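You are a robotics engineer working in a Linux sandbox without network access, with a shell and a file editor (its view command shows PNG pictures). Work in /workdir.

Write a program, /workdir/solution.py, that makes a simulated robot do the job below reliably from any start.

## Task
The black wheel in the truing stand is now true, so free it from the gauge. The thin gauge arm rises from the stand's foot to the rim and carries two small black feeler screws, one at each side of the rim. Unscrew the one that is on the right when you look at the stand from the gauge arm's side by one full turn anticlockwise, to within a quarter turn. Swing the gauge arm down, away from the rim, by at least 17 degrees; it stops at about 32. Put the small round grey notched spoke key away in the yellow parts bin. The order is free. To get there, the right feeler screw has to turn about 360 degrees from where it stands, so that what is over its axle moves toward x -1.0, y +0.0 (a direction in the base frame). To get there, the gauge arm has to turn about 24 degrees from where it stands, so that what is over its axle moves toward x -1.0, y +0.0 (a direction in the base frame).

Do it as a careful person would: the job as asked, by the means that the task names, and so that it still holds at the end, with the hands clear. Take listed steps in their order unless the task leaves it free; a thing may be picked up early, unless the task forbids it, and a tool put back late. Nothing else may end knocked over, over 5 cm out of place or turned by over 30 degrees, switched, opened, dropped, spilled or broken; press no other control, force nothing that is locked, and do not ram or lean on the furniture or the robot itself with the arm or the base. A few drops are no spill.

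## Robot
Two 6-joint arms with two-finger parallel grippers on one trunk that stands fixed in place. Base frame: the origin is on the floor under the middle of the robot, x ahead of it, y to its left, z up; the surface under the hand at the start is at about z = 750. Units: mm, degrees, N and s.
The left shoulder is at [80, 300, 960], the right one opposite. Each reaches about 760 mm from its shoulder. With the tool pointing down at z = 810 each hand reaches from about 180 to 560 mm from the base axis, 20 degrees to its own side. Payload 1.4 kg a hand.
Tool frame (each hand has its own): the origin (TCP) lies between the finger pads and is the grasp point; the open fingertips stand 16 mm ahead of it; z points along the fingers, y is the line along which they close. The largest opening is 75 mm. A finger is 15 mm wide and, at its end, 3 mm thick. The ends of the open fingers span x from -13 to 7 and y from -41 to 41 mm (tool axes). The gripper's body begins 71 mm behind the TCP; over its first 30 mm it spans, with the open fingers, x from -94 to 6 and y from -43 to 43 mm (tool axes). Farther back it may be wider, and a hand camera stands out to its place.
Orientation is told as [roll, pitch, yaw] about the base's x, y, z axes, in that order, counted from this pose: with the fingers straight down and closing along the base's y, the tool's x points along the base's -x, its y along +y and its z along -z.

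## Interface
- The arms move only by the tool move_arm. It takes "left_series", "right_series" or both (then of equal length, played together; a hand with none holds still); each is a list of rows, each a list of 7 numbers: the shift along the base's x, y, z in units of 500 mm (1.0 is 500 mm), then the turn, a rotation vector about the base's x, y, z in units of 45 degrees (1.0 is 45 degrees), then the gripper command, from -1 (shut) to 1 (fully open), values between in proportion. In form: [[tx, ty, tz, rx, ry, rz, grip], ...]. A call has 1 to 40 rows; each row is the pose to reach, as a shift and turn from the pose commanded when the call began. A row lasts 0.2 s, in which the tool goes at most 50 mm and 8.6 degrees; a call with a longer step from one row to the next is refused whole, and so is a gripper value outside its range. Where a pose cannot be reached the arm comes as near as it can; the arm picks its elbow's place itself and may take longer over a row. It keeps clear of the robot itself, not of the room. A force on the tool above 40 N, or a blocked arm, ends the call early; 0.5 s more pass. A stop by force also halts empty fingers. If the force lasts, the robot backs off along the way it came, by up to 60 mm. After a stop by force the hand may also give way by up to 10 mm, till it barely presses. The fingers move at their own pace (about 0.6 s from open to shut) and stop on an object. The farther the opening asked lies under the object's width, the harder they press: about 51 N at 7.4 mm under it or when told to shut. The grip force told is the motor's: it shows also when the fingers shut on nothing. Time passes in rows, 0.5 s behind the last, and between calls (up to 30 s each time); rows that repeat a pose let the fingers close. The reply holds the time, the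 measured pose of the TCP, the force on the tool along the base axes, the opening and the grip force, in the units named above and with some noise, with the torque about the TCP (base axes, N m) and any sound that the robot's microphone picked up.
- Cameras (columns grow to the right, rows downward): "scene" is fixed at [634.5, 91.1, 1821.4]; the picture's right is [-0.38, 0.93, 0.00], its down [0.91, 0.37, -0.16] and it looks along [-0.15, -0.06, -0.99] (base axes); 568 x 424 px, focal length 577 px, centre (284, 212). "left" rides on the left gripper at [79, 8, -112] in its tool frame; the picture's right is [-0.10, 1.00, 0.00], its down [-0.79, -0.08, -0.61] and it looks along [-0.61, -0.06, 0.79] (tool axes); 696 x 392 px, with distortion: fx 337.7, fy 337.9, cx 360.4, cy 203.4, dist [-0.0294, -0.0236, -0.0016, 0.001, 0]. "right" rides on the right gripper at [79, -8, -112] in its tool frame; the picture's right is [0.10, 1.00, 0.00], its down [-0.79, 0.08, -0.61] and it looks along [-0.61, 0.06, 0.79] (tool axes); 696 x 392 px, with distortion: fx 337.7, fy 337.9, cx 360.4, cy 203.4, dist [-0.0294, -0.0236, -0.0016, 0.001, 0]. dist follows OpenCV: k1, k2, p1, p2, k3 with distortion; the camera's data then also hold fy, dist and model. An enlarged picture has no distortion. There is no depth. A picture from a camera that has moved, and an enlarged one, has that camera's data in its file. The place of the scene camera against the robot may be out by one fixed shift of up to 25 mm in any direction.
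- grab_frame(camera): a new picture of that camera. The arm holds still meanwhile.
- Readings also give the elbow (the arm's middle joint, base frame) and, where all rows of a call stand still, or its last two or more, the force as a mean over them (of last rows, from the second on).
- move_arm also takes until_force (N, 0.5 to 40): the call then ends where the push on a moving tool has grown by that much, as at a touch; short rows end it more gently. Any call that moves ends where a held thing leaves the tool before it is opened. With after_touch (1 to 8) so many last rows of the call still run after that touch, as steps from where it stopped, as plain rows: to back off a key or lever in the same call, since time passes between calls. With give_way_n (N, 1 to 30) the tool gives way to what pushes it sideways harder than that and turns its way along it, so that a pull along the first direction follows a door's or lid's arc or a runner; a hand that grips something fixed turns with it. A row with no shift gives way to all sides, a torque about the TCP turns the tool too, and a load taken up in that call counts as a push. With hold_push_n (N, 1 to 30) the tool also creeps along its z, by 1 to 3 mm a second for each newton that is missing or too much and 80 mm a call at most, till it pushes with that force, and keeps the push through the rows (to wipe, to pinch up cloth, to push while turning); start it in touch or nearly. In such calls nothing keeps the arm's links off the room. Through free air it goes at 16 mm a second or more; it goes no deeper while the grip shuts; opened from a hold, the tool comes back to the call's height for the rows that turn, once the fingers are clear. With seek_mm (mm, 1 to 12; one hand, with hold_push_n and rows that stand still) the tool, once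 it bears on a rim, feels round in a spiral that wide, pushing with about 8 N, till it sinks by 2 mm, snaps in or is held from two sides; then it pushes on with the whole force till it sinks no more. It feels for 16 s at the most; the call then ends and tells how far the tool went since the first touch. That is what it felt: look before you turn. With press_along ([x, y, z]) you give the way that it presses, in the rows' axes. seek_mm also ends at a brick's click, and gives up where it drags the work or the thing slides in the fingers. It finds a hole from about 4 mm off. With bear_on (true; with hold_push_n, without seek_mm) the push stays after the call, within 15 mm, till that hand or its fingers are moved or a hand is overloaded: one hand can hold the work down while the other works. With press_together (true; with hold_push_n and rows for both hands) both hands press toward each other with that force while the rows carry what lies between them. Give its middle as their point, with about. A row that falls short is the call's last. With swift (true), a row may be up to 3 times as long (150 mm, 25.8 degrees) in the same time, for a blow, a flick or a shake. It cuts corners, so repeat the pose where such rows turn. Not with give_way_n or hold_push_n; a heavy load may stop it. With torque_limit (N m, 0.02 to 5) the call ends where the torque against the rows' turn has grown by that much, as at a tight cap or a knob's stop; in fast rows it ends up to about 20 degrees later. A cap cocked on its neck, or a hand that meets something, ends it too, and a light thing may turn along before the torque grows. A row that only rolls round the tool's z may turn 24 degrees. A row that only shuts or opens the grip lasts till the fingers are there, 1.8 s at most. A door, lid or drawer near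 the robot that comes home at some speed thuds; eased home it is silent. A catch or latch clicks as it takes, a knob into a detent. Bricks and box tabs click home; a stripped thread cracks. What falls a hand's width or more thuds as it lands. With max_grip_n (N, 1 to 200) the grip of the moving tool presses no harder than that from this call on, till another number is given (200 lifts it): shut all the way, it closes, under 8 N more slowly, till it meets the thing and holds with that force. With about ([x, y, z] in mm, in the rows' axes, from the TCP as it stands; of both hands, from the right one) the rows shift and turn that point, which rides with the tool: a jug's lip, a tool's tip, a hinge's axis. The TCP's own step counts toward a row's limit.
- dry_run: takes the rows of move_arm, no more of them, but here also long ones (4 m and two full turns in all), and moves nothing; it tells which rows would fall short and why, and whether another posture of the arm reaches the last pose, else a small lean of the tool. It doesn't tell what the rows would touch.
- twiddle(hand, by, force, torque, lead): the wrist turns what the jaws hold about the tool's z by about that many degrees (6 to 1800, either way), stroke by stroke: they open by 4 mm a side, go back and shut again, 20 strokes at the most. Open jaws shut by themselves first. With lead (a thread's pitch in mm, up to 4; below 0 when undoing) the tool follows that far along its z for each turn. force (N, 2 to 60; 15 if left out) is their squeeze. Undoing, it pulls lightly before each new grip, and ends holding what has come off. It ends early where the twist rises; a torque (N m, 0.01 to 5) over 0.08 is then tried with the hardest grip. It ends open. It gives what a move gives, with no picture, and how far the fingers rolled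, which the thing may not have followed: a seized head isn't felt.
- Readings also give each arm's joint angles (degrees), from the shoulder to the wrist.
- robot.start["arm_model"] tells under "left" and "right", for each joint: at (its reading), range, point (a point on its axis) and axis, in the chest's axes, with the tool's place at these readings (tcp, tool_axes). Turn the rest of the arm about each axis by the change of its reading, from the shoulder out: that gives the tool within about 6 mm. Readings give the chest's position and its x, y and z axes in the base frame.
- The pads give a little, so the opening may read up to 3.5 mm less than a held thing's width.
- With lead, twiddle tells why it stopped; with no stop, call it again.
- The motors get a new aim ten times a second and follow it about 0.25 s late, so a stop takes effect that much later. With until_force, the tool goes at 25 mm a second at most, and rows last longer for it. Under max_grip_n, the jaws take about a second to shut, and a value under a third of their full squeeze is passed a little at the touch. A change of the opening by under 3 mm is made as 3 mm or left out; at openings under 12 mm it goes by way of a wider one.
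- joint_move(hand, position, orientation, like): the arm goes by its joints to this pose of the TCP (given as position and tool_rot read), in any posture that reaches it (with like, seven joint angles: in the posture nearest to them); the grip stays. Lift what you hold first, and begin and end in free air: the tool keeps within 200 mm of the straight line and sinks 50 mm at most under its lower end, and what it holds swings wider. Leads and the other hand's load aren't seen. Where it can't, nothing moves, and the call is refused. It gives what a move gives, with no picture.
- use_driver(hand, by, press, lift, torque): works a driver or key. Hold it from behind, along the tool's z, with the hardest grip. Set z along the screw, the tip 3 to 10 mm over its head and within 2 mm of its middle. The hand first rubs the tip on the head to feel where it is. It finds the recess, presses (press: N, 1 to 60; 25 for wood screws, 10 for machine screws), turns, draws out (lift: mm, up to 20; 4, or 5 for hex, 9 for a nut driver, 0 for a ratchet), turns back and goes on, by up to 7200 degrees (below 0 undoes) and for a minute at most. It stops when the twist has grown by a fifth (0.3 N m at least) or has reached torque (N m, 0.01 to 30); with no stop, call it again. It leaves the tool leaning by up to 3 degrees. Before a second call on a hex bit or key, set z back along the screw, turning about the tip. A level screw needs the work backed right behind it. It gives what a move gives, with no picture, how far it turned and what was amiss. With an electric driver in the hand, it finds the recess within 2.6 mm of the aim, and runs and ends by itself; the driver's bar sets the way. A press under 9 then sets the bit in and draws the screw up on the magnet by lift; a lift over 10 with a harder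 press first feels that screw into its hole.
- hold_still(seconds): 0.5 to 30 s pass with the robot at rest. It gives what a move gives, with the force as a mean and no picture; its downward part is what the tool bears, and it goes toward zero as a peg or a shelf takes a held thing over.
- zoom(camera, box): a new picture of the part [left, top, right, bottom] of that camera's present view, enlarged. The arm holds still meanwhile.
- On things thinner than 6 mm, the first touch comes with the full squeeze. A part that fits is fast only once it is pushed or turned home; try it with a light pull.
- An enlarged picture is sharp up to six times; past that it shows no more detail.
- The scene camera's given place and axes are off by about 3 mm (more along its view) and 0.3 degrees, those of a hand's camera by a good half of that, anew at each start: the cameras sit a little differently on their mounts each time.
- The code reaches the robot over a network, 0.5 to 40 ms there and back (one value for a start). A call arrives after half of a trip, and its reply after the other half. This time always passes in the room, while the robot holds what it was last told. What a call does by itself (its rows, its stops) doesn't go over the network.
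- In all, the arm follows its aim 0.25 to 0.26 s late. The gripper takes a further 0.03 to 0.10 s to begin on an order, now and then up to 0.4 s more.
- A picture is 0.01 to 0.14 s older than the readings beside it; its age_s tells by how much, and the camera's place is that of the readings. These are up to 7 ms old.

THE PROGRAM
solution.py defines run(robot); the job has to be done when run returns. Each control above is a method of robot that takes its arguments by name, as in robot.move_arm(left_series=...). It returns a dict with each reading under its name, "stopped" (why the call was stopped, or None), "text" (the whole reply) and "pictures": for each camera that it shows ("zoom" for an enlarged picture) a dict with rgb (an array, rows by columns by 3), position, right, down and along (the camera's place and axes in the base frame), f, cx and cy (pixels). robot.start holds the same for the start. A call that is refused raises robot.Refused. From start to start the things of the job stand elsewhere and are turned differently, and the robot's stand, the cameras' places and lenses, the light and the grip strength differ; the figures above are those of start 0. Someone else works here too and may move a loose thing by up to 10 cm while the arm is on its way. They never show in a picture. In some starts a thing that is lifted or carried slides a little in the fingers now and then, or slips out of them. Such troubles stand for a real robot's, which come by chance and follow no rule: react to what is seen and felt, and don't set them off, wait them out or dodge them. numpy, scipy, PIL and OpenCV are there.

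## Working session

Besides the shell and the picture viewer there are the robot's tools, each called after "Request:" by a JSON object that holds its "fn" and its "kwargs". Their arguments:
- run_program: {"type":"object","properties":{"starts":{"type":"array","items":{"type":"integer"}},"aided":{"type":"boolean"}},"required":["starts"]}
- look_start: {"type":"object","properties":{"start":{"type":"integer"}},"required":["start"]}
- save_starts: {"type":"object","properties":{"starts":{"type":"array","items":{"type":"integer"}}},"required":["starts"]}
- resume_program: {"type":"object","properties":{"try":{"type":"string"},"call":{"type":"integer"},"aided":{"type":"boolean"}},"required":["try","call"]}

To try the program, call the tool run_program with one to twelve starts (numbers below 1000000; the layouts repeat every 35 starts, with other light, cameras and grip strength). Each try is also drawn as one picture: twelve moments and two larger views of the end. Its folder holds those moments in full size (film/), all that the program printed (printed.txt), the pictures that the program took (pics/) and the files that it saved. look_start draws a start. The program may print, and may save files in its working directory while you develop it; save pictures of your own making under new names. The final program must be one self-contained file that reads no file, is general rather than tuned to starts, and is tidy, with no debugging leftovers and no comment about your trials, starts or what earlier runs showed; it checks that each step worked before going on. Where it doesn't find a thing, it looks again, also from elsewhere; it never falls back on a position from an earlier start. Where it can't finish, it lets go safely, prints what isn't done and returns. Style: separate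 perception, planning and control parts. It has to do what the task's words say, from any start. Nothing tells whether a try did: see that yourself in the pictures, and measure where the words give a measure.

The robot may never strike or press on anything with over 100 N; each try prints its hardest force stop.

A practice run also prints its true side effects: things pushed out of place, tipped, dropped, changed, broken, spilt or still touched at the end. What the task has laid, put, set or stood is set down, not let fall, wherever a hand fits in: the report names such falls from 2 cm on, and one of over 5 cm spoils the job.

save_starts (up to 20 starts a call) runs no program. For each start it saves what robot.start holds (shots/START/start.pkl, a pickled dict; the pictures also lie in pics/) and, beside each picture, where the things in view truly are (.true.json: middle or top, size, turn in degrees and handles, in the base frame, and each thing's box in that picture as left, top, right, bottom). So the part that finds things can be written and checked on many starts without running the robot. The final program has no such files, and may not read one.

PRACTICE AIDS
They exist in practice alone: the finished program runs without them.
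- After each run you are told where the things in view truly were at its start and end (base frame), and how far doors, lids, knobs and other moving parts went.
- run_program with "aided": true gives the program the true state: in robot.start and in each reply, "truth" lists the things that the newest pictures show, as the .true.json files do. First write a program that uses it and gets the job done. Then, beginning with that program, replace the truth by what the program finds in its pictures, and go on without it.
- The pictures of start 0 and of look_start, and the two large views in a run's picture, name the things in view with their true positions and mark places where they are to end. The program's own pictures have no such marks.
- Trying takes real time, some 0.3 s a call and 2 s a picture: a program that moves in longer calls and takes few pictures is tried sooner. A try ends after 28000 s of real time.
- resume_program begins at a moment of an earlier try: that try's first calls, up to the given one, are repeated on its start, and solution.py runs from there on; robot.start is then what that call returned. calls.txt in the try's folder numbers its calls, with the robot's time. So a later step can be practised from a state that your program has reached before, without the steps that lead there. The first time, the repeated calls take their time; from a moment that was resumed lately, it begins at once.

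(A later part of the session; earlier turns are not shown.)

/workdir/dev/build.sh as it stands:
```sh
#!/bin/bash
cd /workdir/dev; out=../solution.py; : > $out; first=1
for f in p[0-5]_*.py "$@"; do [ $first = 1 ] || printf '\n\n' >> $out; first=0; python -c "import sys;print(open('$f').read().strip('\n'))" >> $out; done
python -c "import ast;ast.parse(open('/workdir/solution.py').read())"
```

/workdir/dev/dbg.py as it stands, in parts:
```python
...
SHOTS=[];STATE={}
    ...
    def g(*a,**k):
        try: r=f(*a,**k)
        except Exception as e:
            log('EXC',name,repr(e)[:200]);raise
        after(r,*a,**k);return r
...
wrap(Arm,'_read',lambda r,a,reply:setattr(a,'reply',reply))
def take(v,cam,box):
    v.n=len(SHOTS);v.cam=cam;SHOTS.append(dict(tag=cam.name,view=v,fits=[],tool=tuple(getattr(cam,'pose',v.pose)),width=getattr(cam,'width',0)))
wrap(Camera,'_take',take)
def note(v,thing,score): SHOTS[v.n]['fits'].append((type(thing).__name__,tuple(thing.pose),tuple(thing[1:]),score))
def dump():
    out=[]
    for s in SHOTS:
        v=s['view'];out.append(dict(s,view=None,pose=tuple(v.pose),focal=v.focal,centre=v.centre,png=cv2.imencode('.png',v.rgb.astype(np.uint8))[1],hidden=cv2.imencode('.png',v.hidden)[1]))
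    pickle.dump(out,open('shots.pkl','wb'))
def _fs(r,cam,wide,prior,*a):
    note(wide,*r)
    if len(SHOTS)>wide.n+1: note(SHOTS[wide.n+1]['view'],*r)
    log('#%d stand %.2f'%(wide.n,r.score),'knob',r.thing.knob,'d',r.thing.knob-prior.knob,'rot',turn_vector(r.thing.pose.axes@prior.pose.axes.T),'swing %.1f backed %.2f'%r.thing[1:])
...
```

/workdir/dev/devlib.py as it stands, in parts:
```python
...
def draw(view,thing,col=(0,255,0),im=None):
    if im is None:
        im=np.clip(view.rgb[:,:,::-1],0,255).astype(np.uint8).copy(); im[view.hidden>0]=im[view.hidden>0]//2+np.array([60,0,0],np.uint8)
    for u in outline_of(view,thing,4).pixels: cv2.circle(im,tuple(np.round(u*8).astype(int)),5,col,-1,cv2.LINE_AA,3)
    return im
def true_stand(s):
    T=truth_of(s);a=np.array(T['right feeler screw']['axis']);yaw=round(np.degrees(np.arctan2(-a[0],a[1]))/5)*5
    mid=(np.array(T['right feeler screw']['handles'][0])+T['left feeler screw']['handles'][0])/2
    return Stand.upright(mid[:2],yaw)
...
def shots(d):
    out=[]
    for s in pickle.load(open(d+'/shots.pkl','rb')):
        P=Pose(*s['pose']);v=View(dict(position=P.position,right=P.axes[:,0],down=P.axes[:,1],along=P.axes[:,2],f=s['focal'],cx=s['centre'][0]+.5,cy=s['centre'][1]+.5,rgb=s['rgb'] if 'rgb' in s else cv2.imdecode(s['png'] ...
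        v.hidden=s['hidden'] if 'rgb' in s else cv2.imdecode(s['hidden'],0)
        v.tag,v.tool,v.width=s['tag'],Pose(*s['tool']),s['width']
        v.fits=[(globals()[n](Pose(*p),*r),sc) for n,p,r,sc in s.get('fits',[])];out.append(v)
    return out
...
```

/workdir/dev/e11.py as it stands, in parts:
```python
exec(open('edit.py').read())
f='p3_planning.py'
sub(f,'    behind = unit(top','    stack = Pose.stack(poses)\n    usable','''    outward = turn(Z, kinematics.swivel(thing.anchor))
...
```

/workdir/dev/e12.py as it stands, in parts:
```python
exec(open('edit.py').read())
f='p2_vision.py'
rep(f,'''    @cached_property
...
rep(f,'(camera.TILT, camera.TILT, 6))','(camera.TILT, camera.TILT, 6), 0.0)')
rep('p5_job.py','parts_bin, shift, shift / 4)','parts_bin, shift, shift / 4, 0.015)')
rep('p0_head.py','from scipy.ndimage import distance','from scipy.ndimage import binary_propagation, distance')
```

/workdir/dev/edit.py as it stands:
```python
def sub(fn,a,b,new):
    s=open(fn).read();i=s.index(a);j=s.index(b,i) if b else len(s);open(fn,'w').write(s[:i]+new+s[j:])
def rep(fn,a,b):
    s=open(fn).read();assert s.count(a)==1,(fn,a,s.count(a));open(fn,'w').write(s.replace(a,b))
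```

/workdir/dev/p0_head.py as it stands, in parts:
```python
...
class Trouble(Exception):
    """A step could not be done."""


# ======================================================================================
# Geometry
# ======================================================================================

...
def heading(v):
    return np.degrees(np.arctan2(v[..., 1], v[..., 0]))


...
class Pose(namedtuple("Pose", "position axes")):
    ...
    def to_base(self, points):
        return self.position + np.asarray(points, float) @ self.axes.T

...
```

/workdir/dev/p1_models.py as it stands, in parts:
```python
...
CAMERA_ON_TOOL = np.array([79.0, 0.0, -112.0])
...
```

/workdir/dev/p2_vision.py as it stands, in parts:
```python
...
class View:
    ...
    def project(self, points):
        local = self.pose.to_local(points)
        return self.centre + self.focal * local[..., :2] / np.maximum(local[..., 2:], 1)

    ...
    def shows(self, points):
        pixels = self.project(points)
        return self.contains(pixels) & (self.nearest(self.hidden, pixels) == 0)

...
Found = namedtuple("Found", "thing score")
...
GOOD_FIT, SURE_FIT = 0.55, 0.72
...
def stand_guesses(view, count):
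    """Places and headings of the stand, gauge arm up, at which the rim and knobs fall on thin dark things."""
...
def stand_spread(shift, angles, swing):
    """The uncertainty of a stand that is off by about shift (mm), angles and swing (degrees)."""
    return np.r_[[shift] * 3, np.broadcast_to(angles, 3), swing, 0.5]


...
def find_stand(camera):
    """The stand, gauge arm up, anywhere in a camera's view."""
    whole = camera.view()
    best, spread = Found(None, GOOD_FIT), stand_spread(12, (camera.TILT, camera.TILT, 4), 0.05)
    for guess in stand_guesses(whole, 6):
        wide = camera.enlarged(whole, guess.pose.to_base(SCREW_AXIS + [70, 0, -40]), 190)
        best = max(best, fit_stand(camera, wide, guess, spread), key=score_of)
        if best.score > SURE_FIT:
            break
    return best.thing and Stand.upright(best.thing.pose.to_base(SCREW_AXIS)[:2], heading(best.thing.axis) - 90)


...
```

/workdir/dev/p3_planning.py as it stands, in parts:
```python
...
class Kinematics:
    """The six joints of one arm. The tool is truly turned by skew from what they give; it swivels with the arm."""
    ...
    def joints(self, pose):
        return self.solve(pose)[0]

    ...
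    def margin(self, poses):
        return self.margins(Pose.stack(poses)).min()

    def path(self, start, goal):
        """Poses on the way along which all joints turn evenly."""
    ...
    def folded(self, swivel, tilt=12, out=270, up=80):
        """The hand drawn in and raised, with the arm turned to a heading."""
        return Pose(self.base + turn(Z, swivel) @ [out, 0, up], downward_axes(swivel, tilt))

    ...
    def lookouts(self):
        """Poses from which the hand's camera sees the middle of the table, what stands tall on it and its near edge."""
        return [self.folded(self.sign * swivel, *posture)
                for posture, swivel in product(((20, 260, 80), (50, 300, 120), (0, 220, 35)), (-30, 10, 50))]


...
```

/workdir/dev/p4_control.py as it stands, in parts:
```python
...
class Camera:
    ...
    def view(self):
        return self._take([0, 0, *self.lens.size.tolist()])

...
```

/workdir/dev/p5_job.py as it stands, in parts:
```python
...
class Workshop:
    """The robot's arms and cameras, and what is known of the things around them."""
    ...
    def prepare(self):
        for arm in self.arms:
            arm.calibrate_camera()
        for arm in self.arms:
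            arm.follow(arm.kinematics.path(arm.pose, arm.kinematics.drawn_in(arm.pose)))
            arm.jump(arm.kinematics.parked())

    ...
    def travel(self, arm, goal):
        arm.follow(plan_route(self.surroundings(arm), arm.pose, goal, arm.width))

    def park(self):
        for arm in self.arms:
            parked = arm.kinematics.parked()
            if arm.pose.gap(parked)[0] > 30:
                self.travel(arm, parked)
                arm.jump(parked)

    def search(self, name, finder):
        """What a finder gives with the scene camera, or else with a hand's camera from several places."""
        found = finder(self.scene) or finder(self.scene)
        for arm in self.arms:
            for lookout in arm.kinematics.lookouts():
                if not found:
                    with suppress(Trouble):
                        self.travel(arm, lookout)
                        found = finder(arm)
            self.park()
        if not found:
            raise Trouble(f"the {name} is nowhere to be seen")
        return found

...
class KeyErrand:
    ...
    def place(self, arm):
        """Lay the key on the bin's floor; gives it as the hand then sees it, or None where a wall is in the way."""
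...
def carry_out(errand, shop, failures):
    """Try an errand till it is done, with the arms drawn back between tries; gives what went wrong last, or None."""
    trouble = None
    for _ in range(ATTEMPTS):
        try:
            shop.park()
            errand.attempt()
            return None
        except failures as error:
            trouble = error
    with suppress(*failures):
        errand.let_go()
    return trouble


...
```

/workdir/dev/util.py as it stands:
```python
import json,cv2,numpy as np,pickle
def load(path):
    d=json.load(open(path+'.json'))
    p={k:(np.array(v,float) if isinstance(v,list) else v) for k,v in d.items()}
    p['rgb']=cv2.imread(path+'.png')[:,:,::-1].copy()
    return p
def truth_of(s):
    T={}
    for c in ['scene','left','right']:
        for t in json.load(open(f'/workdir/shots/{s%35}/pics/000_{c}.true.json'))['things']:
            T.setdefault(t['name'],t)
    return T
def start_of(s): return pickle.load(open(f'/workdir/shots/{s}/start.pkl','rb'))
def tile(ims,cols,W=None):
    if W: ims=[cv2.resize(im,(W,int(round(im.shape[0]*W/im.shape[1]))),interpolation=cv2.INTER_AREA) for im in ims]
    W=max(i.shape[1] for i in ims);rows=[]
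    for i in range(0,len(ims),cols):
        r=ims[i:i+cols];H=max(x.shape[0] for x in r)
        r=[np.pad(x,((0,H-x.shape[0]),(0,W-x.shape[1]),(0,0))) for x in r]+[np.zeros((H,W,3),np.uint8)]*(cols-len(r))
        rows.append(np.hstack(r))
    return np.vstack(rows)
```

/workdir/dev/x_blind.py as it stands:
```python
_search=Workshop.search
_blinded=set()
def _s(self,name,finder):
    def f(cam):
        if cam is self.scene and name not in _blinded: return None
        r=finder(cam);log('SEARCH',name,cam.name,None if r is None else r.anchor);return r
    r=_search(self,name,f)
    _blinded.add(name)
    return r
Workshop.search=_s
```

```bash
cd /workdir/runs/022_start120; du -sh . pics; ls -la pics | sed -n 1,12p; ls pics | tail -4; wc -c printed.txt; df -h /workdir | tail -1; cd ../../dev; python - <<'E'
import cv2,glob,sys
sys.path.insert(0,'.')
from util import *
fs=sorted(glob.glob('/workdir/runs/022_start120/pics/*.png'))
calls=[l.split() for l in open('/workdir/runs/022_start120/calls.txt')]
firsts=[]
for a,b in zip(calls,calls[1:]):
    if a[-1]!='zoom' and b[-1]=='zoom': firsts.append(b[0])
print(firsts[:20],fs[:5])
E
```

```text
325M	.
total 327416
drwxr-xr-x 2 agent agent  65536 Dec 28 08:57 .
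drwxr-xr-x 4 agent agent   4096 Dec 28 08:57 ..
-rw-r--r-- 1 agent agent    275 Jan  1  1970 000_left.json
-rw-r--r-- 1 agent agent 356990 Jan  1  1970 000_left.png
-rw-r--r-- 1 agent agent    274 Jan  1  1970 000_right.json
-rw-r--r-- 1 agent agent 359545 Jan  1  1970 000_right.png
-rw-r--r-- 1 agent agent    196 Jan  1  1970 000_scene.json
-rw-r--r-- 1 agent agent 436876 Jan  1  1970 000_scene.png
-rw-r--r-- 1 agent agent    197 Jan  1  1970 001_zoom.json
-rw-r--r-- 1 agent agent 392806 Jan  1  1970 001_zoom.png
-rw-r--r-- 1 agent agent    196 Jan  1  1970 002_zoom.json
990_zoom.json
990_zoom.png
992_zoom.json
992_zoom.png
0 printed.txt
/dev/vda        252G  5.2G   76G   7% /
['8', '16', '26', '35', '44', '52', '61', '70', '79', '89', '97', '107', '115', '123', '131', '139', '147', '155', '165', '174'] ['/workdir/runs/022_start120/pics/000_left.png', '/workdir/runs/022_start120/pics/000_right.png', '/workdir/runs/022_start120/pics/000_scene.png', '/workdir/runs/022_start120/pics/001_zoom.png', '/workdir/runs/022_start120/pics/002_zoom.png']
```

```bash
cd /workdir/dev; python - <<'E'
import cv2,glob,sys,re
sys.path.insert(0,'.')
from util import *
fs=glob.glob('/workdir/runs/022_start120/pics/*zoom.png');fs.sort(key=lambda f:int(f.split('/')[-1].split('_')[0]))
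import json
idx=[i for i,f in enumerate(fs[:140]) if abs(json.load(open(f[:-3]+'json'))['f']-338)<12]
print([(i,fs[i].split('/')[-1]) for i in idx])
ims=[cv2.imread(fs[i]) for i in idx]
sel=[2,3,5,6,11,12,14,15,8]
cv2.imwrite('t.png',tile([ims[i] for i in sel if i<len(ims)],3,500))
E
```

```text
[(21, '035_zoom.png'), (77, '114_zoom.png'), (78, '115_zoom.png'), (107, '153_zoom.png'), (113, '161_zoom.png')]
```

View /workdir/dev/t.png

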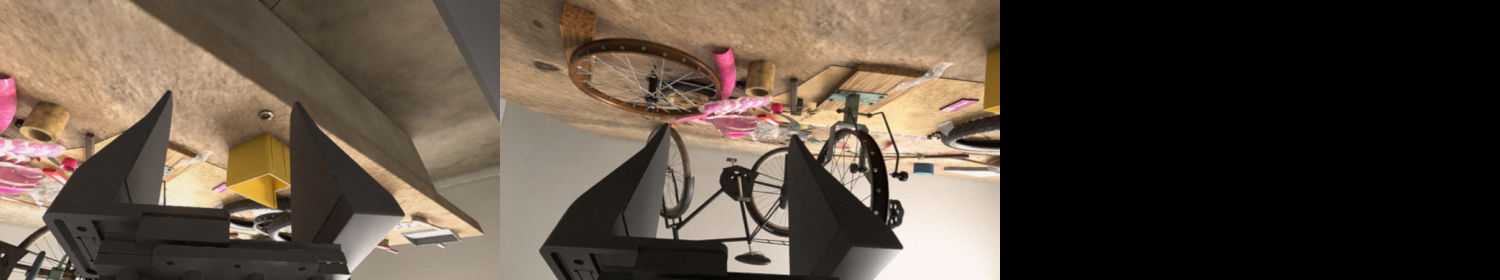

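```bash
cd /workdir/dev; rm -rf ../runs/022_start120/pics; cat > t_look.py <<'E'
exec(open('/workdir/dev/devlib.py').read())
kin=Kinematics(1)
for tilt,out_,up in product((30,35,40,45,50),(260,300,340,380),(200,250,300,350)):
    p=kin.folded(0,tilt,out_,up);c=p.to_base(CAMERA_ON_TOOL);m=kin.margin([p])
    if m>6: print(tilt,out_,up,'margin %.0f'%m,c.astype(int),'knob angle %.0f %.0f'%tuple(np.degrees(np.arctan2(x-c[0],c[2]-1020))-tilt for x in (600,780)),kin.joints(p))
E
python t_look.py
```

```text
35 260 200 margin 6 [ 191  300 1206] knob angle 30 37 [ -0.  -11.8  75.1  81.7  90.   -0. ]
35 300 200 margin 8 [ 231  300 1206] knob angle 28 36 [-0.  -3.9 68.7 80.2 90.  -0. ]
35 340 200 margin 8 [ 271  300 1206] knob angle 25 35 [-0.   4.9 59.8 80.3 90.  -0. ]
40 260 200 margin 13 [ 187  300 1195] knob angle 27 34 [ -0.  -16.8  81.3  75.5  90.   -0. ]
40 300 200 margin 15 [ 227  300 1195] knob angle 25 32 [-0.  -9.2 76.  73.2 90.  -0. ]
40 340 200 margin 16 [ 267  300 1195] knob angle 22 31 [-0.  -1.  68.7 72.3 90.  -0. ]
40 380 200 margin 12 [ 307  300 1195] knob angle 19 30 [-0.   8.1 58.9 73.  90.  -0. ]
45 260 200 margin 19 [ 184  300 1183] knob angle 24 30 [ -0.  -21.6  87.3  69.3  90.   -0. ]
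45 260 250 margin 7 [ 184  300 1233] knob angle 18 25 [ -0.  -13.2  66.7  81.5  90.   -0. ]
45 300 200 margin 22 [ 224  300 1183] knob angle 21 29 [ -0.  -14.3  82.9  66.4  90.   -0. ]
45 300 250 margin 8 [ 224  300 1233] knob angle 15 24 [-0.  -5.8 61.2 79.6 90.  -0. ]
45 340 200 margin 23 [ 264  300 1183] knob angle 19 27 [-0.  -6.4 76.8 64.6 90.  -0. ]
45 340 250 margin 9 [ 264  300 1233] knob angle 13 23 [-0.   2.7 53.1 79.2 90.  -0. ]
45 380 200 margin 18 [ 304  300 1183] knob angle 16 26 [-0.   2.1 68.7 64.2 90.  -0. ]
50 260 200 margin 25 [ 183  300 1171] knob angle 20 26 [ -0.  -26.4  93.2  63.2  90.   -0. ]
50 260 250 margin 14 [ 183  300 1221] knob angle 14 21 [ -0.  -18.6  74.2  74.4  90.   -0. ]
50 300 200 margin 28 [ 223  300 1171] knob angle 18 25 [ -0.  -19.1  89.5  59.6  90.   -0. ]
50 300 250 margin 16 [ 223  300 1221] knob angle 12 20 [ -0.  -11.6  70.   71.6  90.   -0. ]
50 340 200 margin 31 [ 263  300 1171] knob angle 16 24 [ -0.  -11.4  84.3  57.1  90.   -0. ]
50 340 250 margin 15 [ 263  300 1221] knob angle 9 19 [-0.  -3.8 63.7 70.1 90.  -0. ]
50 380 200 margin 25 [ 303  300 1171] knob angle 13 22 [-0.  -3.3 77.4 55.8 90.  -0. ]
50 380 250 margin 10 [ 303  300 1221] knob angle 6 17 [-0.   4.9 54.9 70.2 90.  -0. ]
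```

```bash
cd /workdir/dev; python - <<'E'
exec(open('edit.py').read())
rep('p3_planning.py',"(50, 300, 120)","(45, 340, 245)")
rep('p0_head.py','''    """A step could not be done."""
''','''    """A step could not be done."""


class Lost(Trouble):
    """No camera shows a thing, from any place."""
''')
rep('p5_job.py','raise Trouble(f"the {name} is nowhere to be seen")','raise Lost(f"the {name} is nowhere to be seen")')
rep('p5_job.py','''            trouble = error
    with suppress''','''            trouble = error
            if isinstance(error, Lost):
                break
    with suppress''')
E
cat > x_rec.py <<'E'
def _run(robot):
    shop=Workshop(robot);shop.prepare()
    for arm in shop.arms:
        for lk in arm.kinematics.lookouts()[3:5]:
            shop.travel(arm,lk);v=arm.view()
        shop.park()
E
./build.sh dbg.py x_rec.py
```

```text
(no output)
```

Request:
{"fn": "run_program", "kwargs": {"starts": [120,118,127,126,115]}}

```text
start 120: the program ran to its end; ended at 30 s after 19 calls; force stops 0; side effects: none; picture: runs/023_start120/film.png
truly, at the start (base frame, mm): right feeler screw middle [714.0, -107.0, 1020.0], turned to -0.0 degrees (shut 2160.0, open -1440.0); gauge arm middle [787.0, -47.0, 916.0], turned to 0.5 degrees (shut 0.0, open 32.0); round spoke key middle [508.0, 99.0, 753.0], turned 56.0 degrees; yellow parts bin middle [646.0, 257.0, 812.0], turned 172.0 degrees; axle washer middle [609.0, 212.0, 755.0], turned 172.0 degrees; axle washer middle [634.0, 259.0, 755.0], turned 172.0 degrees; axle washer middle [653.0, 221.0, 755.0], turned 172.0 degrees; axle washer middle [671.0, 188.0, 755.0], turned 172.0 degrees; spoke nipple middle [730.0, -61.0, 1019.0], turned to -40.0 degrees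 (shut 720.0, open -900.0); spoke nipple middle [752.0, -56.0, 981.0], turned to -15.0 degrees (shut 720.0, open -900.0); left feeler screw middle [713.0, -13.0, 1025.0], turned to 0.0 degrees (shut 2160.0, open -1440.0)
truly, at the end (base frame, mm): right feeler screw middle [714.0, -107.0, 1020.0], turned to -0.0 degrees (shut 2160.0, open -1440.0); gauge arm middle [787.0, -47.0, 916.0], turned to 0.5 degrees (shut 0.0, open 32.0); round spoke key middle [508.0, 99.0, 753.0], turned 56.0 degrees; yellow parts bin middle [646.0, 257.0, 812.0], turned 172.0 degrees
truly, parts that move: right feeler screw turns from 2160 (shut) to -1440 (open) degrees: -0 at the start, -0 to -0 on the way, -0 at the end; gauge arm turns from 0 (shut) to 32 (open) degrees: 0.5 at the start, 0.5 to 0.5 on the way, 0.5 at the end; spoke nipple turns from 720 (shut) to -900 (open) degrees: -40 at the start, -40 to -40 on the way, -40 at the end; spoke nipple turns from 720 (shut) to -900 (open) degrees: -15 at the start, -15 to -15 on the way, -15 at the end; left feeler screw turns from 2160 (shut) to -1440 (open) degrees: 0 at the start, 0 to 0 on the way, 0 at the end; spoke nipple turns from 720 (shut) to -900 (open) degrees: 0 at the start, 0 to 0 on the way, 0 at the end; spoke nipple turns from 720 (shut) to -900 (open) degrees: 0 at the start, 0 to 0 on the way, 0 at the end; spoke nipple turns from 720 (shut) to -900 (open) degrees: -20 at the start, -20 to -20 on the way, -20 at the end
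pics 6 cpu 0 []

start 118: the program ran to its end; ended at 30 s after 19 calls; force stops 0; side effects: none; picture: runs/023_start118/film.png
truly, at the start (base frame, mm): right feeler screw middle [664.0, -7.0, 1020.0], turned to -0.0 degrees (shut 2160.0, open -1440.0); gauge arm middle [737.0, 53.0, 916.0], turned to 0.5 degrees (shut 0.0, open 32.0); round spoke key middle [559.0, 202.0, 753.0], turned -99.0 degrees; yellow parts bin middle [614.0, 356.0, 812.0], turned 109.0 degrees; axle washer middle [564.0, 302.0, 755.0], turned 109.0 degrees; axle washer middle [557.0, 368.0, 755.0], turned 109.0 degrees; axle washer middle [585.0, 333.0, 755.0], turned 109.0 degrees; axle washer middle [610.0, 367.0, 755.0], turned 109.0 degrees; left feeler screw middle [663.0, 87.0, 1025.0], turned to 0.0 degrees (shut 2160.0, open -1440.0); narrow clear bag middle [744.0, 176.0, 772.0]; spoke nipple middle [702.0, 44.0, 981.0], turned to -15.0 degrees (shut 720.0, open -900.0); thick cardboard core middle [799.0, -210.0, 787.0], turned -90.0 degrees
truly, at the end (base frame, mm): right feeler screw middle [664.0, -7.0, 1020.0], turned to -0.0 degrees (shut 2160.0, open -1440.0); gauge arm middle [737.0, 53.0, 916.0], turned to 0.5 degrees (shut 0.0, open 32.0); round spoke key middle [559.0, 202.0, 753.0], turned -99.0 degrees; yellow parts bin middle [614.0, 356.0, 812.0], turned 109.0 degrees
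truly, parts that move: right feeler screw turns from 2160 (shut) to -1440 (open) degrees: -0 at the start, -0 to -0 on the way, -0 at the end; gauge arm turns from 0 (shut) to 32 (open) degrees: 0.5 at the start, 0.5 to 0.5 on the way, 0.5 at the end; left feeler screw turns from 2160 (shut) to -1440 (open) degrees: 0 at the start, 0 to 0 on the way, 0 at the end; spoke nipple turns from 720 (shut) to -900 (open) degrees: -15 at the start, -15 to -15 on the way, -15 at the end; spoke nipple turns from 720 (shut) to -900 (open) degrees: 0 at the start, 0 to 0 on the way, 0 at the end; spoke nipple turns from 720 (shut) to -900 (open) degrees: -15 at the start, -15 to -15 on the way, -15 at the end; spoke nipple turns from 720 (shut) to -900 (open) degrees: 0 at the start, 0 to 0 on the way, 0 at the end; spoke nipple turns from 720 (shut) to -900 (open) degrees: 0 at the start, 0 to 0 on the way, 0 at the end
pics 6 cpu 0 []

start 127: the program ran to its end; ended at 30 s after 19 calls; force stops 0; side effects: none; picture: runs/023_start127/film.png
truly, at the start (base frame, mm): right feeler screw middle [664.0, -7.0, 1020.0], turned to -0.0 degrees (shut 2160.0, open -1440.0); gauge arm middle [737.0, 53.0, 916.0], turned to 0.5 degrees (shut 0.0, open 32.0); round spoke key middle [472.0, 197.0, 753.0], turned -125.0 degrees; yellow parts bin middle [600.0, 346.0, 812.0], turned 108.0 degrees; axle washer middle [543.0, 359.0, 755.0], turned 108.0 degrees; axle washer middle [570.0, 324.0, 755.0], turned 108.0 degrees; axle washer middle [596.0, 357.0, 755.0], turned 108.0 degrees; left feeler screw middle [663.0, 87.0, 1025.0], turned to 0.0 degrees (shut 2160.0, open -1440.0); narrow clear bag middle [744.0, 176.0, 772.0]; spoke nipple middle [680.0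, 39.0, 1019.0], turned to -40.0 degrees (shut 720.0, open -900.0); spoke nipple middle [702.0, 44.0, 981.0], turned to -15.0 degrees (shut 720.0, open -900.0); thick cardboard core middle [799.0, -210.0, 787.0], turned -90.0 degrees
truly, at the end (base frame, mm): right feeler screw middle [664.0, -7.0, 1020.0], turned to -0.0 degrees (shut 2160.0, open -1440.0); gauge arm middle [737.0, 53.0, 916.0], turned to 0.5 degrees (shut 0.0, open 32.0); round spoke key middle [472.0, 197.0, 753.0], turned -125.0 degrees; yellow parts bin middle [600.0, 346.0, 812.0], turned 108.0 degrees
truly, parts that move: right feeler screw turns from 2160 (shut) to -1440 (open) degrees: -0 at the start, -0 to -0 on the way, -0 at the end; gauge arm turns from 0 (shut) to 32 (open) degrees: 0.5 at the start, 0.5 to 0.5 on the way, 0.5 at the end; left feeler screw turns from 2160 (shut) to -1440 (open) degrees: 0 at the start, 0 to 0 on the way, 0 at the end; spoke nipple turns from 720 (shut) to -900 (open) degrees: -40 at the start, -40 to -40 on the way, -40 at the end; spoke nipple turns from 720 (shut) to -900 (open) degrees: -15 at the start, -15 to -15 on the way, -15 at the end; spoke nipple turns from 720 (shut) to -900 (open) degrees: 0 at the start, 0 to 0 on the way, 0 at the end; spoke nipple turns from 720 (shut) to -900 (open) degrees: 0 at the start, 0 to 0 on the way, 0 at the end; spoke nipple turns from 720 (shut) to -900 (open) degrees: 0 at the start, 0 to 0 on the way, 0 at the end
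pics 6 cpu 0 []

start 126: the program ran to its end; ended at 30 s after 19 calls; force stops 0; side effects: none; picture: runs/023_start126/film.png
truly, at the start (base frame, mm): right feeler screw middle [564.0, -57.0, 1020.0], turned to -0.0 degrees (shut 2160.0, open -1440.0); gauge arm middle [637.0, 3.0, 916.0], turned to 0.5 degrees (shut 0.0, open 32.0); round spoke key middle [487.0, 110.0, 753.0], turned -35.0 degrees; yellow parts bin middle [509.0, 289.0, 812.0], turned 65.0 degrees; axle washer middle [435.0, 285.0, 755.0], turned 65.0 degrees; axle washer middle [472.0, 293.0, 755.0], turned 65.0 degrees; axle washer middle [477.0, 338.0, 755.0], turned 65.0 degrees; axle washer middle [514.0, 300.0, 755.0], turned 65.0 degrees; thick cardboard core middle [699.0, -260.0, 787.0], turned -90.0 degrees; spoke nipple middle [563.0, -615.0, 819.0], turned to 0.0 degrees (shut 720.0, open -900.0); spoke nipple middle [602.0, -6.0, 981.0], turned to -15.0 degrees (shut 720.0, open -900.0); spoke nipple middle [632.0, -8.0, 950.0], turned to -190.0 degrees (shut 720.0, open -900.0); left feeler screw middle [563.0, 37.0, 1025.0], turned to 0.0 degrees (shut 2160.0, open -1440.0); narrow clear bag middle [644.0, 126.0, 772.0]; black seat pin middle [788.0, -288.0, 760.0], turned 136.0 degrees; right handwheel middle [757.0, -151.0, 1092.0], turned to -0.0 degrees (shut 2160.0, open -3240.0)
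truly, at the end (base frame, mm): right feeler screw middle [564.0, -57.0, 1020.0], turned to -0.0 degrees (shut 2160.0, open -1440.0); gauge arm middle [637.0, 3.0, 916.0], turned to 0.5 degrees (shut 0.0, open 32.0); round spoke key middle [487.0, 110.0, 753.0], turned -35.0 degrees; yellow parts bin middle [509.0, 289.0, 812.0], turned 65.0 degrees
truly, parts that move: right feeler screw turns from 2160 (shut) to -1440 (open) degrees: -0 at the start, -0 to -0 on the way, -0 at the end; gauge arm turns from 0 (shut) to 32 (open) degrees: 0.5 at the start, 0.5 to 0.5 on the way, 0.5 at the end; spoke nipple turns from 720 (shut) to -900 (open) degrees: 0 at the start, 0 to 0 on the way, 0 at the end; spoke nipple turns from 720 (shut) to -900 (open) degrees: -15 at the start, -15 to -15 on the way, -15 at the end; spoke nipple turns from 720 (shut) to -900 (open) degrees: -190 at the start, -190 to -190 on the way, -190 at the end; left feeler screw turns from 2160 (shut) to -1440 (open) degrees: 0 at the start, 0 to 0 on the way, 0 at the end; right handwheel turns from 2160 (shut) to -3240 (open) degrees: -0 at the start, -0 to -0 on the way, -0 at the end; spoke nipple turns from 720 (shut) to -900 (open) degrees: 0 at the start, 0 to 0 on the way, 0 at the end
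pics 6 cpu 0 []

start 115: the program ran to its end; ended at 30 s after 19 calls; force stops 0; side effects: none; picture: runs/023_start115/film.png
truly, at the start (base frame, mm): right feeler screw middle [614.0, -107.0, 1020.0], turned to -0.0 degrees (shut 2160.0, open -1440.0); gauge arm middle [687.0, -47.0, 916.0], turned to 0.5 degrees (shut 0.0, open 32.0); round spoke key middle [432.0, 101.0, 753.0], turned -154.0 degrees; yellow parts bin middle [573.0, 267.0, 812.0], turned -171.0 degrees; axle washer middle [561.0, 265.0, 755.0], turned -171.0 degrees; axle washer middle [551.0, 213.0, 755.0], turned -171.0 degrees; axle washer middle [590.0, 234.0, 755.0], turned -171.0 degrees; axle washer middle [618.0, 208.0, 755.0], turned -171.0 degrees; thick cardboard core middle [749.0, -310.0, 787.0], turned -90.0 degrees; spoke nipple middle [652.0, -56.0, 981.0], turned to -15.0 degrees (shut 720.0, open -900.0); left feeler screw middle [613.0, -13.0, 1025.0], turned to 0.0 degrees (shut 2160.0, open -1440.0); narrow clear bag middle [694.0, 76.0, 772.0]
truly, at the end (base frame, mm): right feeler screw middle [614.0, -107.0, 1020.0], turned to -0.0 degrees (shut 2160.0, open -1440.0); gauge arm middle [687.0, -47.0, 916.0], turned to 0.5 degrees (shut 0.0, open 32.0); round spoke key middle [432.0, 101.0, 753.0], turned -154.0 degrees; yellow parts bin middle [573.0, 267.0, 812.0], turned -171.0 degrees
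truly, parts that move: right feeler screw turns from 2160 (shut) to -1440 (open) degrees: -0 at the start, -0 to -0 on the way, -0 at the end; gauge arm turns from 0 (shut) to 32 (open) degrees: 0.5 at the start, 0.5 to 0.5 on the way, 0.5 at the end; spoke nipple turns from 720 (shut) to -900 (open) degrees: -15 at the start, -15 to -15 on the way, -15 at the end; left feeler screw turns from 2160 (shut) to -1440 (open) degrees: 0 at the start, 0 to 0 on the way, 0 at the end; spoke nipple turns from 720 (shut) to -900 (open) degrees: 0 at the start, 0 to 0 on the way, 0 at the end; spoke nipple turns from 720 (shut) to -900 (open) degrees: -15 at the start, -15 to -15 on the way, -15 at the end; spoke nipple turns from 720 (shut) to -900 (open) degrees: 0 at the start, 0 to 0 on the way, 0 at the end; spoke nipple turns from 720 (shut) to -900 (open) degrees: 0 at the start, 0 to 0 on the way, 0 at the end
pics 6 cpu 0 []
```

```bash
cd /workdir/dev; cat > t_hs.py <<'E'
exec(open('/workdir/dev/devlib.py').read())
ims=[]
for s in (120,118,127,126,115):
    V=shots(f'/workdir/runs/023_start{s}');T=true_stand(s%35)
    for n in (2,3,4,5):
        v=V[n];gs=stand_guesses(v,30)
        err=[(np.linalg.norm(v.project(g.knob)-v.project(T.knob)),np.linalg.norm(g.knob-T.knob),abs(heading(g.axis)-heading(T.axis))) for g in gs]
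        ok=[(i,*np.round(e).astype(int).tolist()) for i,e in enumerate(err) if e[1]<90 and e[2]<15]
        print(s,n,bool(v.shows(T.knob)),ok[:4])
        im=draw(v,T,(0,0,255))
        if gs: draw(v,gs[0],im=im)
        ims.append(im)
cv2.imwrite('t.png',tile(ims,4,400))
E
python t_hs.py
```

```text
120 2 True [(9, 12, 61, 0)]
120 3 True [(0, 13, 57, 4), (3, 28, 86, 12)]
120 4 True [(0, 13, 57, 4), (3, 11, 19, 0)]
120 5 True [(13, 21, 55, 4)]
118 2 True [(5, 46, 89, 12)]
118 3 True [(3, 25, 59, 4)]
118 4 True [(0, 9, 39, 4), (5, 22, 62, 8)]
118 5 True []
127 2 True [(23, 16, 65, 4)]
127 3 True [(1, 27, 47, 4)]
127 4 True []
127 5 True [(4, 15, 46, 8)]
126 2 True [(0, 1, 2, 0), (22, 47, 73, 12)]
126 3 False [(0, 102, 70, 12), (3, 23, 15, 4), (10, 28, 64, 4)]
126 4 True [(0, 14, 28, 0)]
126 5 True [(2, 56, 53, 4), (3, 94, 78, 12)]
115 2 True [(0, 3, 6, 0), (7, 34, 64, 12), (9, 36, 78, 4)]
115 3 False []
115 4 True [(11, 21, 60, 0)]
115 5 True [(0, 18, 31, 4)]
```

View /workdir/dev/t.png

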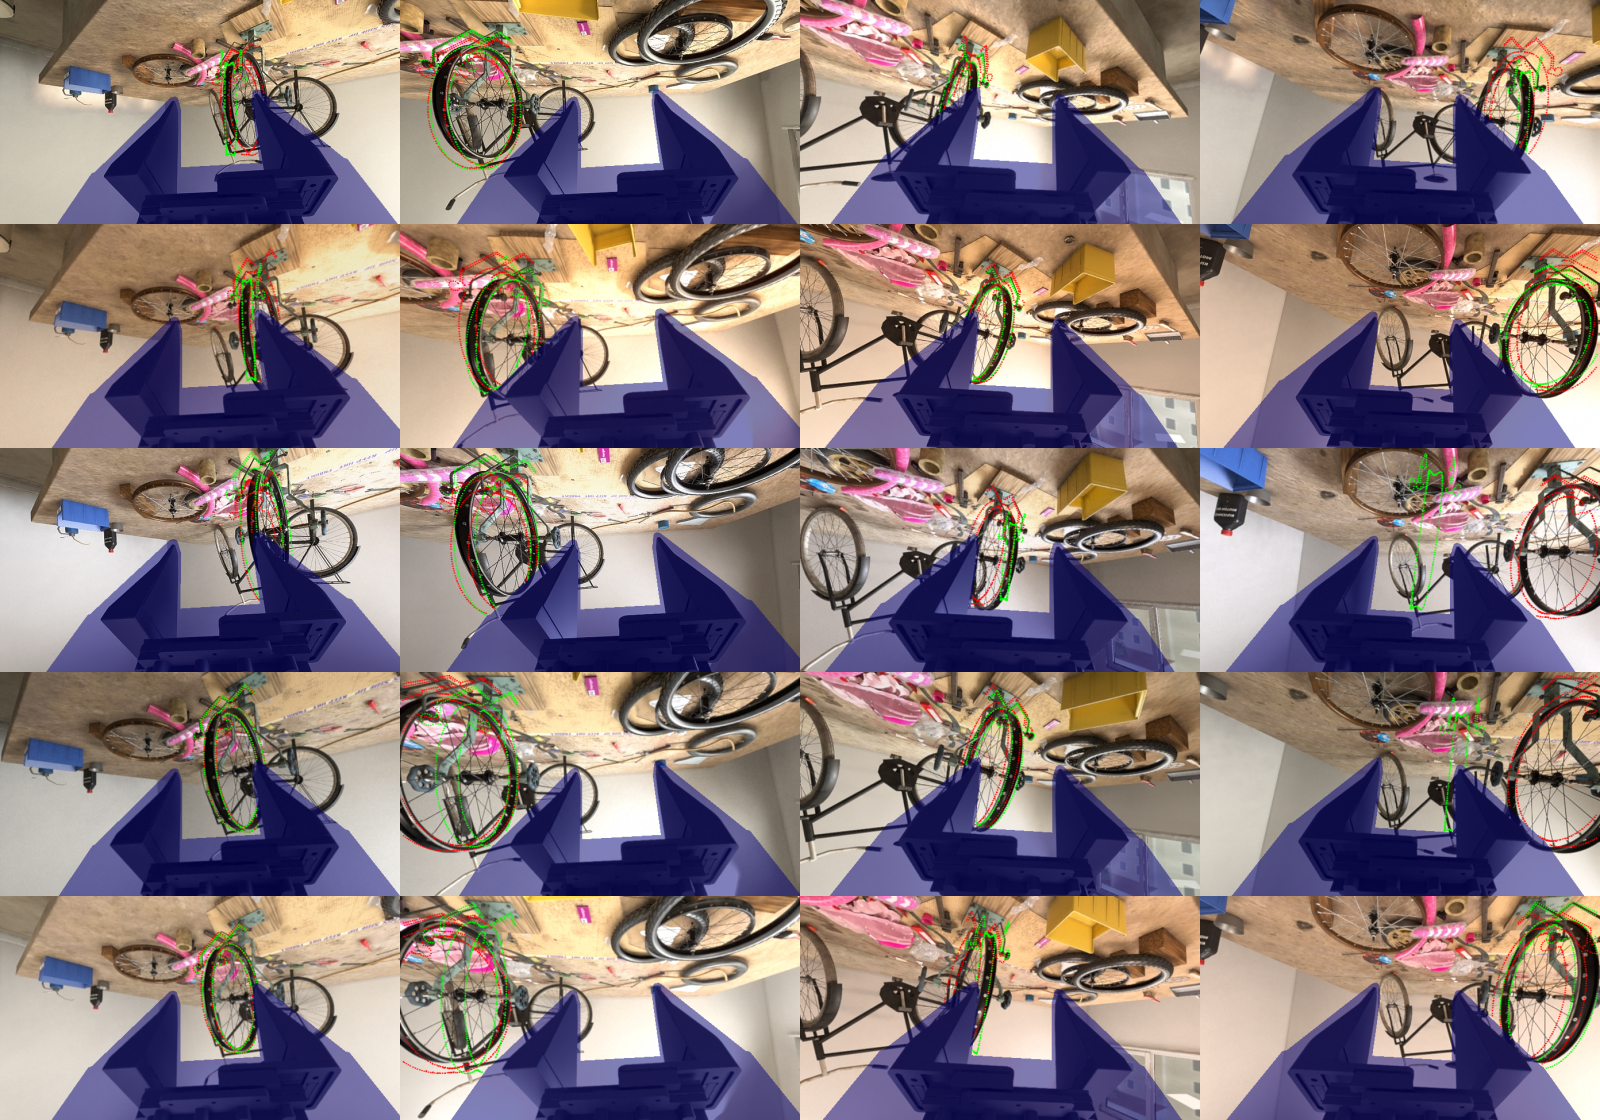

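```bash
cd /workdir/dev; python - <<'E'
exec(open('edit.py').read())
rep('p2_vision.py',"""    best, spread = Found(None, GOOD_FIT), stand_spread(12, (camera.TILT, camera.TILT, 4), 0.05)
""","""    spread = stand_spread(max(12, 9 * camera.TILT), (camera.TILT, camera.TILT, 4), 0.05)
    best = Found(None, GOOD_FIT)
""")
rep('dbg.py',"SHOTS.append(dict(tag=cam.name,view=v,","SHOTS.append(dict(tag=cam.name,view=Lite(v),")
rep('dbg.py',"def take(v,cam,box):","""class Lite:
    def __init__(s,v): s.v=v
def shrink():
    for s in SHOTS[:-8]:
        L=s['view']
        if L.v is not None: pack(L)
def pack(L):
    v=L.v;L.d=dict(pose=tuple(v.pose),focal=v.focal,centre=v.centre,png=cv2.imencode('.png',v.rgb.astype(np.uint8))[1],hidden=cv2.imencode('.png',v.hidden)[1]);L.v=None
def take(v,cam,box):
    shrink()""")
sub('dbg.py',"        v=s['view'];out.append","    pickle.dump","""        L=s['view']
        if L.v is not None: pack(L)
        out.append(dict(s,view=None,**L.d))
""")
rep('dbg.py',"note(SHOTS[wide.n+1]['view'],*r)","SHOTS[wide.n+1]['fits'].append((type(r[0]).__name__,tuple(r[0].pose),tuple(r[0][1:]),r[1]))")
E
./build.sh dbg.py x_blind.py
```

```text
(no output)
```

Request:
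{"fn": "run_program", "kwargs": {"starts": [120,127,115]}}

```text
start 120: the program ran to its end; ended at 277 s after 177 calls; force stops 0; side effects: none; picture: runs/024_start120/film.png
truly, at the start (base frame, mm): right feeler screw middle [714.0, -107.0, 1020.0], turned to -0.0 degrees (shut 2160.0, open -1440.0); gauge arm middle [787.0, -47.0, 916.0], turned to 0.5 degrees (shut 0.0, open 32.0); round spoke key middle [508.0, 99.0, 753.0], turned 56.0 degrees; yellow parts bin middle [646.0, 257.0, 812.0], turned 172.0 degrees; axle washer middle [609.0, 212.0, 755.0], turned 172.0 degrees; axle washer middle [634.0, 259.0, 755.0], turned 172.0 degrees; axle washer middle [653.0, 221.0, 755.0], turned 172.0 degrees; axle washer middle [671.0, 188.0, 755.0], turned 172.0 degrees; spoke nipple middle [730.0, -61.0, 1019.0], turned to -40.0 degrees (shut 720.0, open -900.0); spoke nipple middle [752.0, -56.0, 981.0], turned to -15.0 degrees (shut 720.0, open -900.0); left feeler screw middle [713.0, -13.0, 1025.0], turned to 0.0 degrees (shut 2160.0, open -1440.0)
truly, at the end (base frame, mm): right feeler screw middle [657.0, -103.0, 941.0], turned to -364.6 degrees (shut 2160.0, open -1440.0); gauge arm middle [765.0, -44.0, 872.0], turned to 22.7 degrees (shut 0.0, open 32.0); round spoke key middle [689.0, 266.0, 757.0], turned 63.0 degrees; yellow parts bin middle [646.0, 257.0, 812.0], turned 172.0 degrees
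truly, parts that move: right feeler screw turns from 2160 (shut) to -1440 (open) degrees: -0 at the start, -364.6 to 2.1 on the way, -364.6 at the end; gauge arm turns from 0 (shut) to 32 (open) degrees: 0.5 at the start, 0.5 to 22.7 on the way, 22.7 at the end; spoke nipple turns from 720 (shut) to -900 (open) degrees: -40 at the start, -40 to -40 on the way, -40 at the end; spoke nipple turns from 720 (shut) to -900 (open) degrees: -15 at the start, -15 to -15 on the way, -15 at the end; left feeler screw turns from 2160 (shut) to -1440 (open) degrees: 0 at the start, 0 to 0 on the way, 0 at the end; spoke nipple turns from 720 (shut) to -900 (open) degrees: 0 at the start, 0 to 0 on the way, 0 at the end; spoke nipple turns from 720 (shut) to -900 (open) degrees: 0 at the start, 0 to 0 on the way, 0 at the end; left handwheel turns from 540 (shut) to -5400 (open) degrees: 0 at the start, 0 to 0 on the way, 0 at the end
pics 59 cpu 58 []

start 127: the program ran to its end; ended at 288 s after 219 calls; force stops 0; side effects: none; picture: runs/024_start127/film.png
truly, at the start (base frame, mm): right feeler screw middle [664.0, -7.0, 1020.0], turned to -0.0 degrees (shut 2160.0, open -1440.0); gauge arm middle [737.0, 53.0, 916.0], turned to 0.5 degrees (shut 0.0, open 32.0); round spoke key middle [472.0, 197.0, 753.0], turned -125.0 degrees; yellow parts bin middle [600.0, 346.0, 812.0], turned 108.0 degrees; axle washer middle [543.0, 359.0, 755.0], turned 108.0 degrees; axle washer middle [570.0, 324.0, 755.0], turned 108.0 degrees; axle washer middle [596.0, 357.0, 755.0], turned 108.0 degrees; left feeler screw middle [663.0, 87.0, 1025.0], turned to 0.0 degrees (shut 2160.0, open -1440.0); narrow clear bag middle [744.0, 176.0, 772.0]; spoke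 nipple middle [680.0, 39.0, 1019.0], turned to -40.0 degrees (shut 720.0, open -900.0); spoke nipple middle [702.0, 44.0, 981.0], turned to -15.0 degrees (shut 720.0, open -900.0); thick cardboard core middle [799.0, -210.0, 787.0], turned -90.0 degrees
truly, at the end (base frame, mm): right feeler screw middle [606.0, -4.0, 940.0], turned to -361.9 degrees (shut 2160.0, open -1440.0); gauge arm middle [714.0, 55.0, 872.0], turned to 22.9 degrees (shut 0.0, open 32.0); round spoke key middle [683.0, 377.0, 757.0], turned -22.0 degrees; yellow parts bin middle [600.0, 346.0, 812.0], turned 108.0 degrees
truly, parts that move: right feeler screw turns from 2160 (shut) to -1440 (open) degrees: -0 at the start, -361.9 to 0.7 on the way, -361.9 at the end; gauge arm turns from 0 (shut) to 32 (open) degrees: 0.5 at the start, 0.5 to 22.9 on the way, 22.9 at the end; left feeler screw turns from 2160 (shut) to -1440 (open) degrees: 0 at the start, 0 to 0 on the way, 0 at the end; spoke nipple turns from 720 (shut) to -900 (open) degrees: -40 at the start, -40 to -40 on the way, -40 at the end; spoke nipple turns from 720 (shut) to -900 (open) degrees: -15 at the start, -15 to -15 on the way, -15 at the end; spoke nipple turns from 720 (shut) to -900 (open) degrees: 0 at the start, 0 to 0 on the way, 0 at the end; spoke nipple turns from 720 (shut) to -900 (open) degrees: 0 at the start, 0 to 0 on the way, 0 at the end; spoke nipple turns from 720 (shut) to -900 (open) degrees: 0 at the start, 0 to 0 on the way, 0 at the end
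pics 99 cpu 58 ["EXC attempt Trouble('the key is no longer where it was')"]

start 115: the program ran to its end; ended at 260 s after 186 calls; force stops 0; side effects: none; picture: runs/024_start115/film.png
truly, at the start (base frame, mm): right feeler screw middle [614.0, -107.0, 1020.0], turned to -0.0 degrees (shut 2160.0, open -1440.0); gauge arm middle [687.0, -47.0, 916.0], turned to 0.5 degrees (shut 0.0, open 32.0); round spoke key middle [432.0, 101.0, 753.0], turned -154.0 degrees; yellow parts bin middle [573.0, 267.0, 812.0], turned -171.0 degrees; axle washer middle [561.0, 265.0, 755.0], turned -171.0 degrees; axle washer middle [551.0, 213.0, 755.0], turned -171.0 degrees; axle washer middle [590.0, 234.0, 755.0], turned -171.0 degrees; axle washer middle [618.0, 208.0, 755.0], turned -171.0 degrees; thick cardboard core middle [749.0, -310.0, 787.0], turned -90.0 degrees; spoke nipple middle [652.0, -56.0, 981.0], turned to -15.0 degrees (shut 720.0, open -900.0); left feeler screw middle [613.0, -13.0, 1025.0], turned to 0.0 degrees (shut 2160.0, open -1440.0); narrow clear bag middle [694.0, 76.0, 772.0]
truly, at the end (base frame, mm): right feeler screw middle [554.0, -104.0, 938.0], turned to -379.9 degrees (shut 2160.0, open -1440.0); gauge arm middle [662.0, -45.0, 871.0], turned to 23.3 degrees (shut 0.0, open 32.0); round spoke key middle [602.0, 242.0, 759.0], turned -31.0 degrees; yellow parts bin middle [573.0, 267.0, 812.0], turned -171.0 degrees
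truly, parts that move: right feeler screw turns from 2160 (shut) to -1440 (open) degrees: -0 at the start, -379.9 to 0.1 on the way, -379.9 at the end; gauge arm turns from 0 (shut) to 32 (open) degrees: 0.5 at the start, 0.5 to 23.3 on the way, 23.3 at the end; spoke nipple turns from 720 (shut) to -900 (open) degrees: -15 at the start, -15 to -15 on the way, -15 at the end; left feeler screw turns from 2160 (shut) to -1440 (open) degrees: 0 at the start, 0 to 0 on the way, 0 at the end; spoke nipple turns from 720 (shut) to -900 (open) degrees: 0 at the start, 0 to 0 on the way, 0 at the end; spoke nipple turns from 720 (shut) to -900 (open) degrees: -15 at the start, -15 to -15 on the way, -15 at the end; spoke nipple turns from 720 (shut) to -900 (open) degrees: 0 at the start, 0 to 0 on the way, 0 at the end; spoke nipple turns from 720 (shut) to -900 (open) degrees: 0 at the start, 0 to 0 on the way, 0 at the end
pics 69 cpu 50 []
```

```bash
cd /workdir/dev; ./build.sh; cd ..; wc solution.py; awk 'length>120{print FILENAME": "FNR": "length}' solution.py; python -m pyflakes solution.py 2>&1 | head; python - <<'E'
import ast,re,collections
src=open('solution.py').read();t=ast.parse(src)
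names=collections.Counter()
for n in ast.walk(t):
    if isinstance(n,ast.Name) and isinstance(n.ctx,ast.Load): names[n.id]+=1
    if isinstance(n,ast.Attribute) and isinstance(n.ctx,ast.Load): names[n.attr]+=1
    if isinstance(n,ast.Constant) and isinstance(n.value,str) and n.value.isidentifier(): names[n.value]+=1
defs=set()
for n in ast.walk(t):
    if isinstance(n,(ast.FunctionDef,ast.ClassDef)): defs.add(n.name)
    if isinstance(n,ast.Name) and isinstance(n.ctx,ast.Store): defs.add(n.id)
    if isinstance(n,ast.Attribute) and isinstance(n.ctx,ast.Store): defs.add(n.attr)
    if isinstance(n,(ast.Import,ast.ImportFrom)): defs|={a.asname or a.name for a in n.names}
print('unused',sorted(d for d in defs if not names[d]))
for f in ast.walk(t):
    if isinstance(f,ast.FunctionDef):
        used={n.id for n in ast.walk(f) if isinstance(n,ast.Name) and isinstance(n.ctx,ast.Load)}
        un=[a.arg for a in f.args.args if a.arg not in used and a.arg not in('self','cls')]+[n.id for n in ast.walk(f) if isinstance(n,ast.Name) and isinstance(n.ctx,ast.Store) and n.id not in used and n.id!='_']
        if un: print(f.name,un)
E
grep -nE "open\(|print|pickle|truth|debug|TODO" solution.py; grep -n "#" solution.py | grep -v "=====" 
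```

```text
 1622  8098 72925 solution.py
python3.13: No module named pyflakes
unused ['_', 'run']
retreat_path ['stand']
1620:            print(f"Not done: {errand.name} ({trouble})")
30:# Geometry
167:# Models of the things
172:# The stand's frame: origin on the gauge arm's hinge, y along the hinge to the left, x toward the wheel's far side.
190:# The bin's frame: origin in the middle of its underside, y along it from the low front to the back.
197:# The links behind the hand, each with its origin at its far joint and x along it; a motor stands out from the wrist.
375:# Perception
433:    # Cues: images that are high on a thing and lower around it, whatever the exposure.
835:# Planning
1136:# Control
1294:# The job
```

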